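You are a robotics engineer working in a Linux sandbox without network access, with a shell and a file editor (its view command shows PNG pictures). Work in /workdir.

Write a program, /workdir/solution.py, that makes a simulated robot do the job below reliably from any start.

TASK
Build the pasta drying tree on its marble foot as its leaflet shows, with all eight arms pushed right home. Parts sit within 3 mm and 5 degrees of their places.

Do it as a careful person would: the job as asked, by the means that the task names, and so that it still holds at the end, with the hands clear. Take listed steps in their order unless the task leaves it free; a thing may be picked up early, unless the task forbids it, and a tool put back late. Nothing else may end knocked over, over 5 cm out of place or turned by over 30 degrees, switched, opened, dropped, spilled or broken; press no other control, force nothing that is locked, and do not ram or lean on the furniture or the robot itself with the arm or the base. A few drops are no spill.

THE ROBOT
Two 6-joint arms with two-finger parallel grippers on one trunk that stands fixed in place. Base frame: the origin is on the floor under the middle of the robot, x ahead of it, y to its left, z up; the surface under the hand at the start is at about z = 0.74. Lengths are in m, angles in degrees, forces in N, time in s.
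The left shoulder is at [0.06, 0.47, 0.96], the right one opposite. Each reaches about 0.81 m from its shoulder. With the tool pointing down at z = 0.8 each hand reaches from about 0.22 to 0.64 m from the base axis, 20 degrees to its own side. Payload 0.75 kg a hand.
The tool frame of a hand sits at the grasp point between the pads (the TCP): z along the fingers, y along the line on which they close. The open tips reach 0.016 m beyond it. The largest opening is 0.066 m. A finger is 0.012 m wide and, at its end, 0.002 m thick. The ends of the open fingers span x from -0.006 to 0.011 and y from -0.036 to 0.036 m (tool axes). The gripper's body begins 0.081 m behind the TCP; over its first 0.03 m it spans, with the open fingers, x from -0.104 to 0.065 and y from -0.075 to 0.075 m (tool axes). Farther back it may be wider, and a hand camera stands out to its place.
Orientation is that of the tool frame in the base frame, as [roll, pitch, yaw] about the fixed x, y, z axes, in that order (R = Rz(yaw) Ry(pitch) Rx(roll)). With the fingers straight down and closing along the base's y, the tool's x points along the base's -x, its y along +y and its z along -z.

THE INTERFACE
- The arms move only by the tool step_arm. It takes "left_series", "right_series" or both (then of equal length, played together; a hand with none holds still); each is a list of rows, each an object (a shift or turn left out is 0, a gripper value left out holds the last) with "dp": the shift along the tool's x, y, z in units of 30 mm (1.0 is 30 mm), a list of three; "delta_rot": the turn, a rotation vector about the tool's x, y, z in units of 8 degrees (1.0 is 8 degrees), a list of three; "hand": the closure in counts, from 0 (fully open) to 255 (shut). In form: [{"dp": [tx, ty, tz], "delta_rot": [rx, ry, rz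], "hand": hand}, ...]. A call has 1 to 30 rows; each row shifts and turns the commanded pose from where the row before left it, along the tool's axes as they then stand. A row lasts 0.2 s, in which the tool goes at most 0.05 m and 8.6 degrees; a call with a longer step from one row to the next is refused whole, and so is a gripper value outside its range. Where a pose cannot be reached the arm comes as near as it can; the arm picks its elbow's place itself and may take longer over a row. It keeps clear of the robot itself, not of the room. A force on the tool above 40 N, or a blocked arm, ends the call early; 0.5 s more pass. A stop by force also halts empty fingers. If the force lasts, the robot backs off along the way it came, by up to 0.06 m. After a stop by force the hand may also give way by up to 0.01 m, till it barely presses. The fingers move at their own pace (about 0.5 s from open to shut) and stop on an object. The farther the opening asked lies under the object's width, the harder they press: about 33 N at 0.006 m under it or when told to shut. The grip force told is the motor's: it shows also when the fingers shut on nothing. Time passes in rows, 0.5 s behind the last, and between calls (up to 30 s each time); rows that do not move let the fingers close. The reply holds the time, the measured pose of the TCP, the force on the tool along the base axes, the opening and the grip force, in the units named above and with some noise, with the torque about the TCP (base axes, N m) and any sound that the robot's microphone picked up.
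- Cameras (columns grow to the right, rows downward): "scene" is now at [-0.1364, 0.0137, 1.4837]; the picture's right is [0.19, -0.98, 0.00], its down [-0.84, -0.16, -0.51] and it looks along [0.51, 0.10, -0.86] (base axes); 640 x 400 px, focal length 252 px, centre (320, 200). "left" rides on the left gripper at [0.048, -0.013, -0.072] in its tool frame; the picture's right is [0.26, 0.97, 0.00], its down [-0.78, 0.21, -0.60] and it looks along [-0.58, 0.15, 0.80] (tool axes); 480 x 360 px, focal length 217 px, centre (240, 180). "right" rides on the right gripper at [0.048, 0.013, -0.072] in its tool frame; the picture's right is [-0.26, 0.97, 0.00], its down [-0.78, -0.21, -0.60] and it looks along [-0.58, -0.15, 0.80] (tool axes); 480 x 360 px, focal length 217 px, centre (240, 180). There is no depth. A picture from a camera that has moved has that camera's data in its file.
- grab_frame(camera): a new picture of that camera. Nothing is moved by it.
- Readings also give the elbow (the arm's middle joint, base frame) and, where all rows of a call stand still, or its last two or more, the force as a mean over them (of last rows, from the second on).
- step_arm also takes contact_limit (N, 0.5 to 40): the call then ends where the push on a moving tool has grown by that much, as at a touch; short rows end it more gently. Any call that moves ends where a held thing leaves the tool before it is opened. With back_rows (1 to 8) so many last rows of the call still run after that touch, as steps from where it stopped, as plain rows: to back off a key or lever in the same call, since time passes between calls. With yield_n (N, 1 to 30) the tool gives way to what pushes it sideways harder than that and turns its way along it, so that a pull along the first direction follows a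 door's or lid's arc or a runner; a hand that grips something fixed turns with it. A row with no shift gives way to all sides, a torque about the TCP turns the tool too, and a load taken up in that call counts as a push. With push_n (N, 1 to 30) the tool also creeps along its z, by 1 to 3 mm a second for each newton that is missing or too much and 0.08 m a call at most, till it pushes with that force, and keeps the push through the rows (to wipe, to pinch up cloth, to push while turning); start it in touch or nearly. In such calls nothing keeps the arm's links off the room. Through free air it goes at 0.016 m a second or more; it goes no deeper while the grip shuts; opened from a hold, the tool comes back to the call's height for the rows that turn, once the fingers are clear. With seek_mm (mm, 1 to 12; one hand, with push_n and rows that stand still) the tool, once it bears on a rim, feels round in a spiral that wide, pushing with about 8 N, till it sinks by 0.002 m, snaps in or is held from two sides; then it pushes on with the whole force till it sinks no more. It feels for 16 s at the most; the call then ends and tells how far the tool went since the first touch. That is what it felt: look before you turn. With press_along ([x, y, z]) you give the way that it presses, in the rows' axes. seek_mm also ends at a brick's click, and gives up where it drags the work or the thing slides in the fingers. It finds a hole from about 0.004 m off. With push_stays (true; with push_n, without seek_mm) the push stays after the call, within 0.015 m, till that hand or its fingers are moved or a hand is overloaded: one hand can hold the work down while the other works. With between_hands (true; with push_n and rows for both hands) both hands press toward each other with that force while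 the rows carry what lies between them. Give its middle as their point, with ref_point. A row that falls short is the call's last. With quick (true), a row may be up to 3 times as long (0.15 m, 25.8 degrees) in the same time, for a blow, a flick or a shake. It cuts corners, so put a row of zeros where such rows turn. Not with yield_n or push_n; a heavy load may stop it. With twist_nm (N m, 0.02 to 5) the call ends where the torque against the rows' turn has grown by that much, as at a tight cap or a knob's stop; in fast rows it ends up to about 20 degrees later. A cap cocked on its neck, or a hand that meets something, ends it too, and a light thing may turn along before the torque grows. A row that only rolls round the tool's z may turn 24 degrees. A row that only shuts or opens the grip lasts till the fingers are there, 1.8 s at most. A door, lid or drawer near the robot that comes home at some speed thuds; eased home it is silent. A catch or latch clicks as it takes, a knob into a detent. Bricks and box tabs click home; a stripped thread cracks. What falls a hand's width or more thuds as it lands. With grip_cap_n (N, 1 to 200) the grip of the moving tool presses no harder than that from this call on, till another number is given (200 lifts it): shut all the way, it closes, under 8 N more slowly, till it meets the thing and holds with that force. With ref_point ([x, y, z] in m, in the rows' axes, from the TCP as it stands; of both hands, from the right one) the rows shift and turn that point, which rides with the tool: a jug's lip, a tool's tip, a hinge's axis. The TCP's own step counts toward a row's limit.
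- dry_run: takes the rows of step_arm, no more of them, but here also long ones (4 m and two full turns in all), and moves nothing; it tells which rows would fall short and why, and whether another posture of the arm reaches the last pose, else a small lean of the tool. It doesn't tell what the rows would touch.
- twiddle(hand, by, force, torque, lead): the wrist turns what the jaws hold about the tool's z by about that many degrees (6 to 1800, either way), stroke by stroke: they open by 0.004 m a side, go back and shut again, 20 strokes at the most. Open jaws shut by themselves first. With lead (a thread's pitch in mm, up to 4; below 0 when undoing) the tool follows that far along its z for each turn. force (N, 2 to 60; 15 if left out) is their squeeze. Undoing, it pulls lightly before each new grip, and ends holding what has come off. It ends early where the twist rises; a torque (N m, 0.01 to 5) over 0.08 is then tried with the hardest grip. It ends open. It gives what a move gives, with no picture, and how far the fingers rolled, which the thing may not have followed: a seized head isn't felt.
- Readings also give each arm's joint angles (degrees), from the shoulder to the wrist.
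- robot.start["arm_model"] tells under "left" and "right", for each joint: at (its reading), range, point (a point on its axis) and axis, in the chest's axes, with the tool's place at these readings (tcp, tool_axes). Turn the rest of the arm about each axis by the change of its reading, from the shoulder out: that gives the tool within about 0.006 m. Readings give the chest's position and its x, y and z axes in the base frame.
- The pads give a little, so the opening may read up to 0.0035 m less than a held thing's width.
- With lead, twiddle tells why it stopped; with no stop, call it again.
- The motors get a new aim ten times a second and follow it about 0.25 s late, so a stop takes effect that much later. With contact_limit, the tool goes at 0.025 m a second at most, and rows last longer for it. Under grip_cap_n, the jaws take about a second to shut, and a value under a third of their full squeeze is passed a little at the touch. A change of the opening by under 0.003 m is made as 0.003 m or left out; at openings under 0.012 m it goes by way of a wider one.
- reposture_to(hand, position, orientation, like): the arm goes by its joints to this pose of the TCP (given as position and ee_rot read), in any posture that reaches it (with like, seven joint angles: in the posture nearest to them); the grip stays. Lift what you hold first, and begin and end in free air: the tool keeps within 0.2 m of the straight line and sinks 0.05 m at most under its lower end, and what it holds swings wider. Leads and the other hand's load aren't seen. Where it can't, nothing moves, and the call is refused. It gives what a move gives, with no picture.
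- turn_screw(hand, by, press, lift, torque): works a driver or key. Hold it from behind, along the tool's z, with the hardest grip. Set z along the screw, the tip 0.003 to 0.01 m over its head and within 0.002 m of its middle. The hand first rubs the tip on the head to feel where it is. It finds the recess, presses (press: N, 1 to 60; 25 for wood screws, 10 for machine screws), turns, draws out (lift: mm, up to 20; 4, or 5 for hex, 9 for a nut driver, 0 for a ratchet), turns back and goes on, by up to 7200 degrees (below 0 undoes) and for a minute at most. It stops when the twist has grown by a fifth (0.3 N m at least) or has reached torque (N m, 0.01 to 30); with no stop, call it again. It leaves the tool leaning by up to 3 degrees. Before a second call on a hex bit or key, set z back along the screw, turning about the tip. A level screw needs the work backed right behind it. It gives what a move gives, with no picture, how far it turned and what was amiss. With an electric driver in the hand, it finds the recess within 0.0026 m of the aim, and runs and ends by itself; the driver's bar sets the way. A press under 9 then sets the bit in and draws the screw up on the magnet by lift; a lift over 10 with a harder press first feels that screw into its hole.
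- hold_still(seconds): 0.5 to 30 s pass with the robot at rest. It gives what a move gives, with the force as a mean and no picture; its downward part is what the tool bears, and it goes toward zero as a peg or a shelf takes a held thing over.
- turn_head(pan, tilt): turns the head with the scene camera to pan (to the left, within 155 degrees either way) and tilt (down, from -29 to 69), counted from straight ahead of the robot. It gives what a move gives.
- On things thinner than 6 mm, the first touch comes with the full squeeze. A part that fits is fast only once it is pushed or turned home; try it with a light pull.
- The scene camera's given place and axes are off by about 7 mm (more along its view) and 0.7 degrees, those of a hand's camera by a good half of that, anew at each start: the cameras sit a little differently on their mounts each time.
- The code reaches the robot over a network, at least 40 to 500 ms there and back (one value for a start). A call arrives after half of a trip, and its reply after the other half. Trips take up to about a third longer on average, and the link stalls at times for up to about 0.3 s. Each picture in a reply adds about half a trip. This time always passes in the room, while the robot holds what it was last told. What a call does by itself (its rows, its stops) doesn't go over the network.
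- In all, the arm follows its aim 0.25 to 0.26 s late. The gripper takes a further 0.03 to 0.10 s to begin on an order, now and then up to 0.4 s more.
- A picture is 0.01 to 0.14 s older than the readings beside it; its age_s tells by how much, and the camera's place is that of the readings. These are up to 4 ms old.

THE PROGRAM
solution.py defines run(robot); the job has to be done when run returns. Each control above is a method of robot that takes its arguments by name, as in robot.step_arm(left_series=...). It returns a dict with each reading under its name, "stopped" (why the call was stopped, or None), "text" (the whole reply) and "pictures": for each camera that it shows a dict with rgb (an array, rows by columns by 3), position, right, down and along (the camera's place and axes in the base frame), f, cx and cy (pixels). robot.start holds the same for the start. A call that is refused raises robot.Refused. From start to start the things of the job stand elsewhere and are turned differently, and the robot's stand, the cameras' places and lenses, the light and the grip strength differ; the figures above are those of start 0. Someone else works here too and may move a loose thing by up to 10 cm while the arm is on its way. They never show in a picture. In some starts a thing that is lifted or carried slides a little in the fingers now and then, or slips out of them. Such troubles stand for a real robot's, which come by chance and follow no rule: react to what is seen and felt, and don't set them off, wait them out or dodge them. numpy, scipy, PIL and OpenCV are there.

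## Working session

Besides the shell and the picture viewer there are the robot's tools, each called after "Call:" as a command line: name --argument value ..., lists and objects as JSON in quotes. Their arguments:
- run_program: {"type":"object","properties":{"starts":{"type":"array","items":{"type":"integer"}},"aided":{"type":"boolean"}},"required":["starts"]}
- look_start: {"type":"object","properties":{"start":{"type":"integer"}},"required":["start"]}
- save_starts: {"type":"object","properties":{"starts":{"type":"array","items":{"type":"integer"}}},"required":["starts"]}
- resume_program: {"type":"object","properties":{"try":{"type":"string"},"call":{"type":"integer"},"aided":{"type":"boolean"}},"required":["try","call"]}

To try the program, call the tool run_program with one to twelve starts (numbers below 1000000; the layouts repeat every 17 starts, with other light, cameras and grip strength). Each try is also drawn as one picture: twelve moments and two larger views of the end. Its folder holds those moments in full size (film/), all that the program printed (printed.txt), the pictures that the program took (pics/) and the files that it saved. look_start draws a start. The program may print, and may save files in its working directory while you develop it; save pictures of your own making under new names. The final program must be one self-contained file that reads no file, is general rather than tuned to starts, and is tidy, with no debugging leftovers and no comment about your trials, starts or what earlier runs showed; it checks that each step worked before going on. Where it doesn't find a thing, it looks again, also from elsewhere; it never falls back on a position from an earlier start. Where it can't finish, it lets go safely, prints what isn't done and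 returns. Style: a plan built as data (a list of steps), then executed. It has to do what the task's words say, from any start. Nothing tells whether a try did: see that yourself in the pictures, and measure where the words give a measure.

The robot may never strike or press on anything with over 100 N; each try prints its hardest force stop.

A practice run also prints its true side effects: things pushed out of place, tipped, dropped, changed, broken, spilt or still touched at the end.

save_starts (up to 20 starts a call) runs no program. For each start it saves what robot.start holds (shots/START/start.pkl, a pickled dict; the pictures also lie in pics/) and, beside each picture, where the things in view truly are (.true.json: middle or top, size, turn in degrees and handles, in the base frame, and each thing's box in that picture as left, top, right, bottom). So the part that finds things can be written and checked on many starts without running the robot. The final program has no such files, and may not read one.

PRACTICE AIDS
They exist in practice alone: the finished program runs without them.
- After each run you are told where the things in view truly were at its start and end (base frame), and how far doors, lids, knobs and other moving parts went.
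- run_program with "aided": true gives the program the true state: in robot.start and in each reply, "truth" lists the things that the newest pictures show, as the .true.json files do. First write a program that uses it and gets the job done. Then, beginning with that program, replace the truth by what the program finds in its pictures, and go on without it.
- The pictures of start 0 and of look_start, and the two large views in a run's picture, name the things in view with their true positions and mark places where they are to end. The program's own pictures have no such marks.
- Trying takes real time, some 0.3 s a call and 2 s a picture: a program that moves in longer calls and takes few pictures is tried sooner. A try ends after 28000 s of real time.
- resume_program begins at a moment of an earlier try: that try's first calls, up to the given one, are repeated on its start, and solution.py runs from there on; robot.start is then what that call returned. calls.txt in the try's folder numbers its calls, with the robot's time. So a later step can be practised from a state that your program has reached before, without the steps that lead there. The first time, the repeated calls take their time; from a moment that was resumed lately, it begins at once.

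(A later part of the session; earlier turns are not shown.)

View /workdir/start0/pics/000_scene.png

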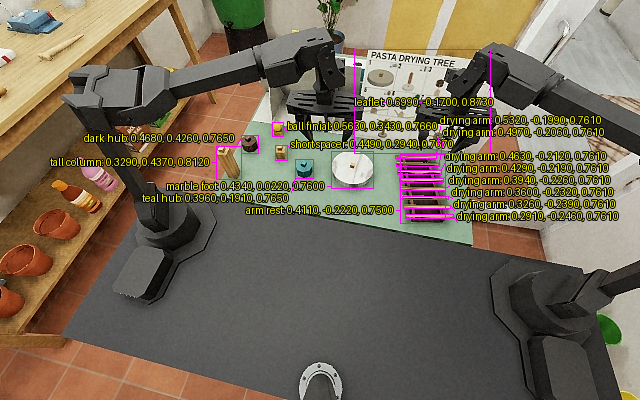

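```bash
cd /workdir; ls shots/0 shots/0/pics; cat shots/0/pics/000_scene.true.json | head -c 3500; ls runs/003_start0/pics | head -40
```

```text
shots/0:
pics
start.pkl

shots/0/pics:
000_left.json
000_left.png
000_left.true.json
000_right.json
000_right.png
000_right.true.json
000_scene.json
000_scene.png
000_scene.true.json
{"time_s": 0.0, "things": [{"name": "marble foot", "centre": [0.434, 0.022, 0.76], "size": [0.15, 0.15, 0.041], "yaw": -101.0, "tilt": 0, "foot_top_z": [0.74, 0.781], "box": [331, 151, 373, 188]}, {"name": "tall column", "centre": [0.329, 0.437, 0.812], "size": [0.034, 0.034, 0.145], "yaw": -178.0, "tilt": 0, "foot_top_z": [0.74, 0.885], "box": [216, 146, 241, 179]}, {"name": "dark hub", "centre": [0.468, 0.426, 0.765], "size": [0.056, 0.056, 0.051], "yaw": -21.0, "tilt": 0, "foot_top_z": [0.74, 0.791], "box": [241, 135, 258, 153]}, {"name": "short spacer", "centre": [0.449, 0.294, 0.767], "size": [0.034, 0.034, 0.055], "yaw": -170.0, "tilt": 0, "foot_top_z": [0.74, 0.795], "box": [275, 145, 287, 160]}, {"name": "teal hub", "centre": [0.396, 0.191, 0.765], "size": [0.056, 0.056, 0.051], "yaw": -13.0, "tilt": 0, "foot_top_z": [0.74, 0.791], "box": [295, 159, 313, 178]}, {"name": "ball finial", "centre": [0.563, 0.343, 0.766], "size": [0.036, 0.036, 0.053], "yaw": -154.0, "tilt": 0, "foot_top_z": [0.74, 0.793], "box": [272, 122, 283, 136]}, {"name": "drying arm", "centre": [0.291, -0.246, 0.761], "size": [0.01, 0.01, 0.15], "yaw": -180.0, "tilt": 90, "foot_top_z": [0.756, 0.766], "box": [405, 214, 453, 218]}, {"name": "drying arm", "centre": [0.326, -0.239, 0.761], "size": [0.01, 0.01, 0.15], "yaw": -180.0, "tilt": 90, "foot_top_z": [0.756, 0.766], "box": [403, 205, 450, 208]}, {"name": "drying arm", "centre": [0.36, -0.232, 0.761], "size": [0.01, 0.01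, 0.15], "yaw": -180.0, "tilt": 90, "foot_top_z": [0.756, 0.766], "box": [402, 196, 448, 199]}, {"name": "drying arm", "centre": [0.394, -0.226, 0.761], "size": [0.01, 0.01, 0.15], "yaw": -180.0, "tilt": 90, "foot_top_z": [0.756, 0.766], "box": [400, 187, 445, 190]}, {"name": "drying arm", "centre": [0.429, -0.219, 0.761], "size": [0.01, 0.01, 0.15], "yaw": -180.0, "tilt": 90, "foot_top_z": [0.756, 0.766], "box": [399, 178, 443, 182]}, {"name": "drying arm", "centre": [0.463, -0.212, 0.761], "size": [0.01, 0.01, 0.15], "yaw": -180.0, "tilt": 90, "foot_top_z": [0.756, 0.766], "box": [397, 170, 441, 174]}, {"name": "drying arm", "centre": [0.497, -0.206, 0.761], "size": [0.01, 0.01, 0.15], "yaw": -180.0, "tilt": 90, "foot_top_z": [0.756, 0.766], "box": [396, 163, 439, 166]}, {"name": "drying arm", "centre": [0.532, -0.199, 0.761], "size": [0.01, 0.01, 0.15], "yaw": -180.0, "tilt": 90, "foot_top_z": [0.756, 0.766], "box": [395, 155, 436, 158]}, {"name": "arm rest", "centre": [0.411, -0.222, 0.75], "size": [0.1, 0.27, 0.021], "yaw": -79.0, "tilt": 0, "foot_top_z": [0.74, 0.761], "box": [400, 154, 445, 223]}, {"name": "leaflet", "centre": [0.699, -0.17, 0.873], "size": [0.42, 0.193, 0.265], "yaw": -90.0, "tilt": 0, "foot_top_z": [0.74, 1.005], "box": [354, 49, 490, 153]}]}000_left.json
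000_left.png
000_right.json
000_right.png
000_scene.json
000_scene.png
011_right.json
011_right.png
013_right.json
013_right.png
015_right.json
015_right.png
018_right.json
018_right.png
020_right.json
020_right.png
024_left.json
024_left.png
027_left.json
027_left.png
029_left.json
029_left.png
032_left.json
032_left.png
034_left.json
034_left.png
037_left.json
037_left.png
```

```bash
cd /workdir; cat > /tmp/lay.py <<'E'
import pickle,json,cv2,numpy as np,glob
ims=[];S=300
for s in range(17):
    d=pickle.load(open(f'shots/{s}/start.pkl','rb')); p=d['pictures']['scene']
    W,H=int(1.3*S),int(0.85*S)
    yy,xx=np.meshgrid(0.65-np.arange(W)/S,0.95-np.arange(H)/S)
    Q=(np.stack([xx,yy,xx*0+0.74],-1)-p['position'])@np.array([p['right'],p['down'],p['along']]).T
    u=(Q[...,:2]/Q[...,2:]*p['f']+[p['cx']-.5,p['cy']-.5]).astype(np.float32)
    im=cv2.remap(p['rgb'][:,:,::-1].copy(),u[...,0],u[...,1],cv2.INTER_LINEAR)
    px=lambda x,y:(int((0.65-y)*S),int((0.95-x)*S))
    th={}
    for f in glob.glob(f'shots/{s}/pics/*.true.json'):
        for t in json.load(open(f))['things']: th[(t['name'],tuple(t['centre']))]=t
    L=[]
    for t in th.values():
        c=t['centre']
        if t['name']=='drying arm': continue
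        if t['name'] in('arm rest',) or t['size'][0]>0.3:
            a=np.radians(t['yaw']);R=np.array([[np.cos(a),-np.sin(a)],[np.sin(a),np.cos(a)]])
            P=[px(*(c[:2]+R@(np.array(k)*t['size'][:2])/2)) for k in((1,1),(1,-1),(-1,-1),(-1,1))]
            cv2.polylines(im,[np.array(P)],True,(0,0,255),1)
            if t['size'][0]>0.3: L.append((t['name'],c[:2],t['yaw']))
        else: cv2.circle(im,px(*c[:2]),int(t['size'][0]/2*S),(255,0,0),1)
    for y in(0.47,-0.47): cv2.circle(im,px(0.06,y),int((0.62 if y>0 else 0.72)*S),(0,255,255),1)
    cv2.putText(im,str(s),(4,H-8),0,0.7,(0,255,0),2); ims.append(im)
    print(s,L,[t['centre'][:2] for t in th.values() if t['name']=='marble foot'])
ims+=[ims[0]*0]*3
cv2.imwrite('pics/lay.png',np.vstack([np.hstack(ims[i:i+4]) for i in range(0,20,4)]))
E
python /tmp/lay.py
```

```text
0 [('leaflet', [0.699, -0.17], -90.0)] [[0.434, 0.022]]
1 [] [[0.497, -0.041]]
2 [] [[0.437, 0.084]]
3 [('leaflet', [0.638, -0.175], -92.0)] [[0.411, 0.025]]
4 [('leaflet', [0.749, -0.22], -90.0)] [[0.485, -0.086]]
5 [] [[0.421, -0.003]]
6 [('leaflet', [0.694, -0.177], -89.0)] [[0.385, 0.021]]
7 [('leaflet', [0.651, 0.16], 90.0)] [[0.32, -0.057]]
8 [('leaflet', [0.699, -0.27], -90.0)] [[0.385, -0.126]]
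9 [('leaflet', [0.799, -0.32], -90.0)] [[0.528, -0.201]]
10 [] [[0.592, 0.084]]
11 [('leaflet', [0.742, -0.224], -90.0)] [[0.411, -0.083]]
12 [('leaflet', [0.716, -0.326], -89.0)] [[0.461, -0.118]]
13 [] [[0.442, 0.049]]
14 [] [[0.543, 0.049]]
15 [] [[0.479, -0.098]]
16 [('leaflet', [0.699, -0.22], -90.0)] [[0.446, 0.03]]
```

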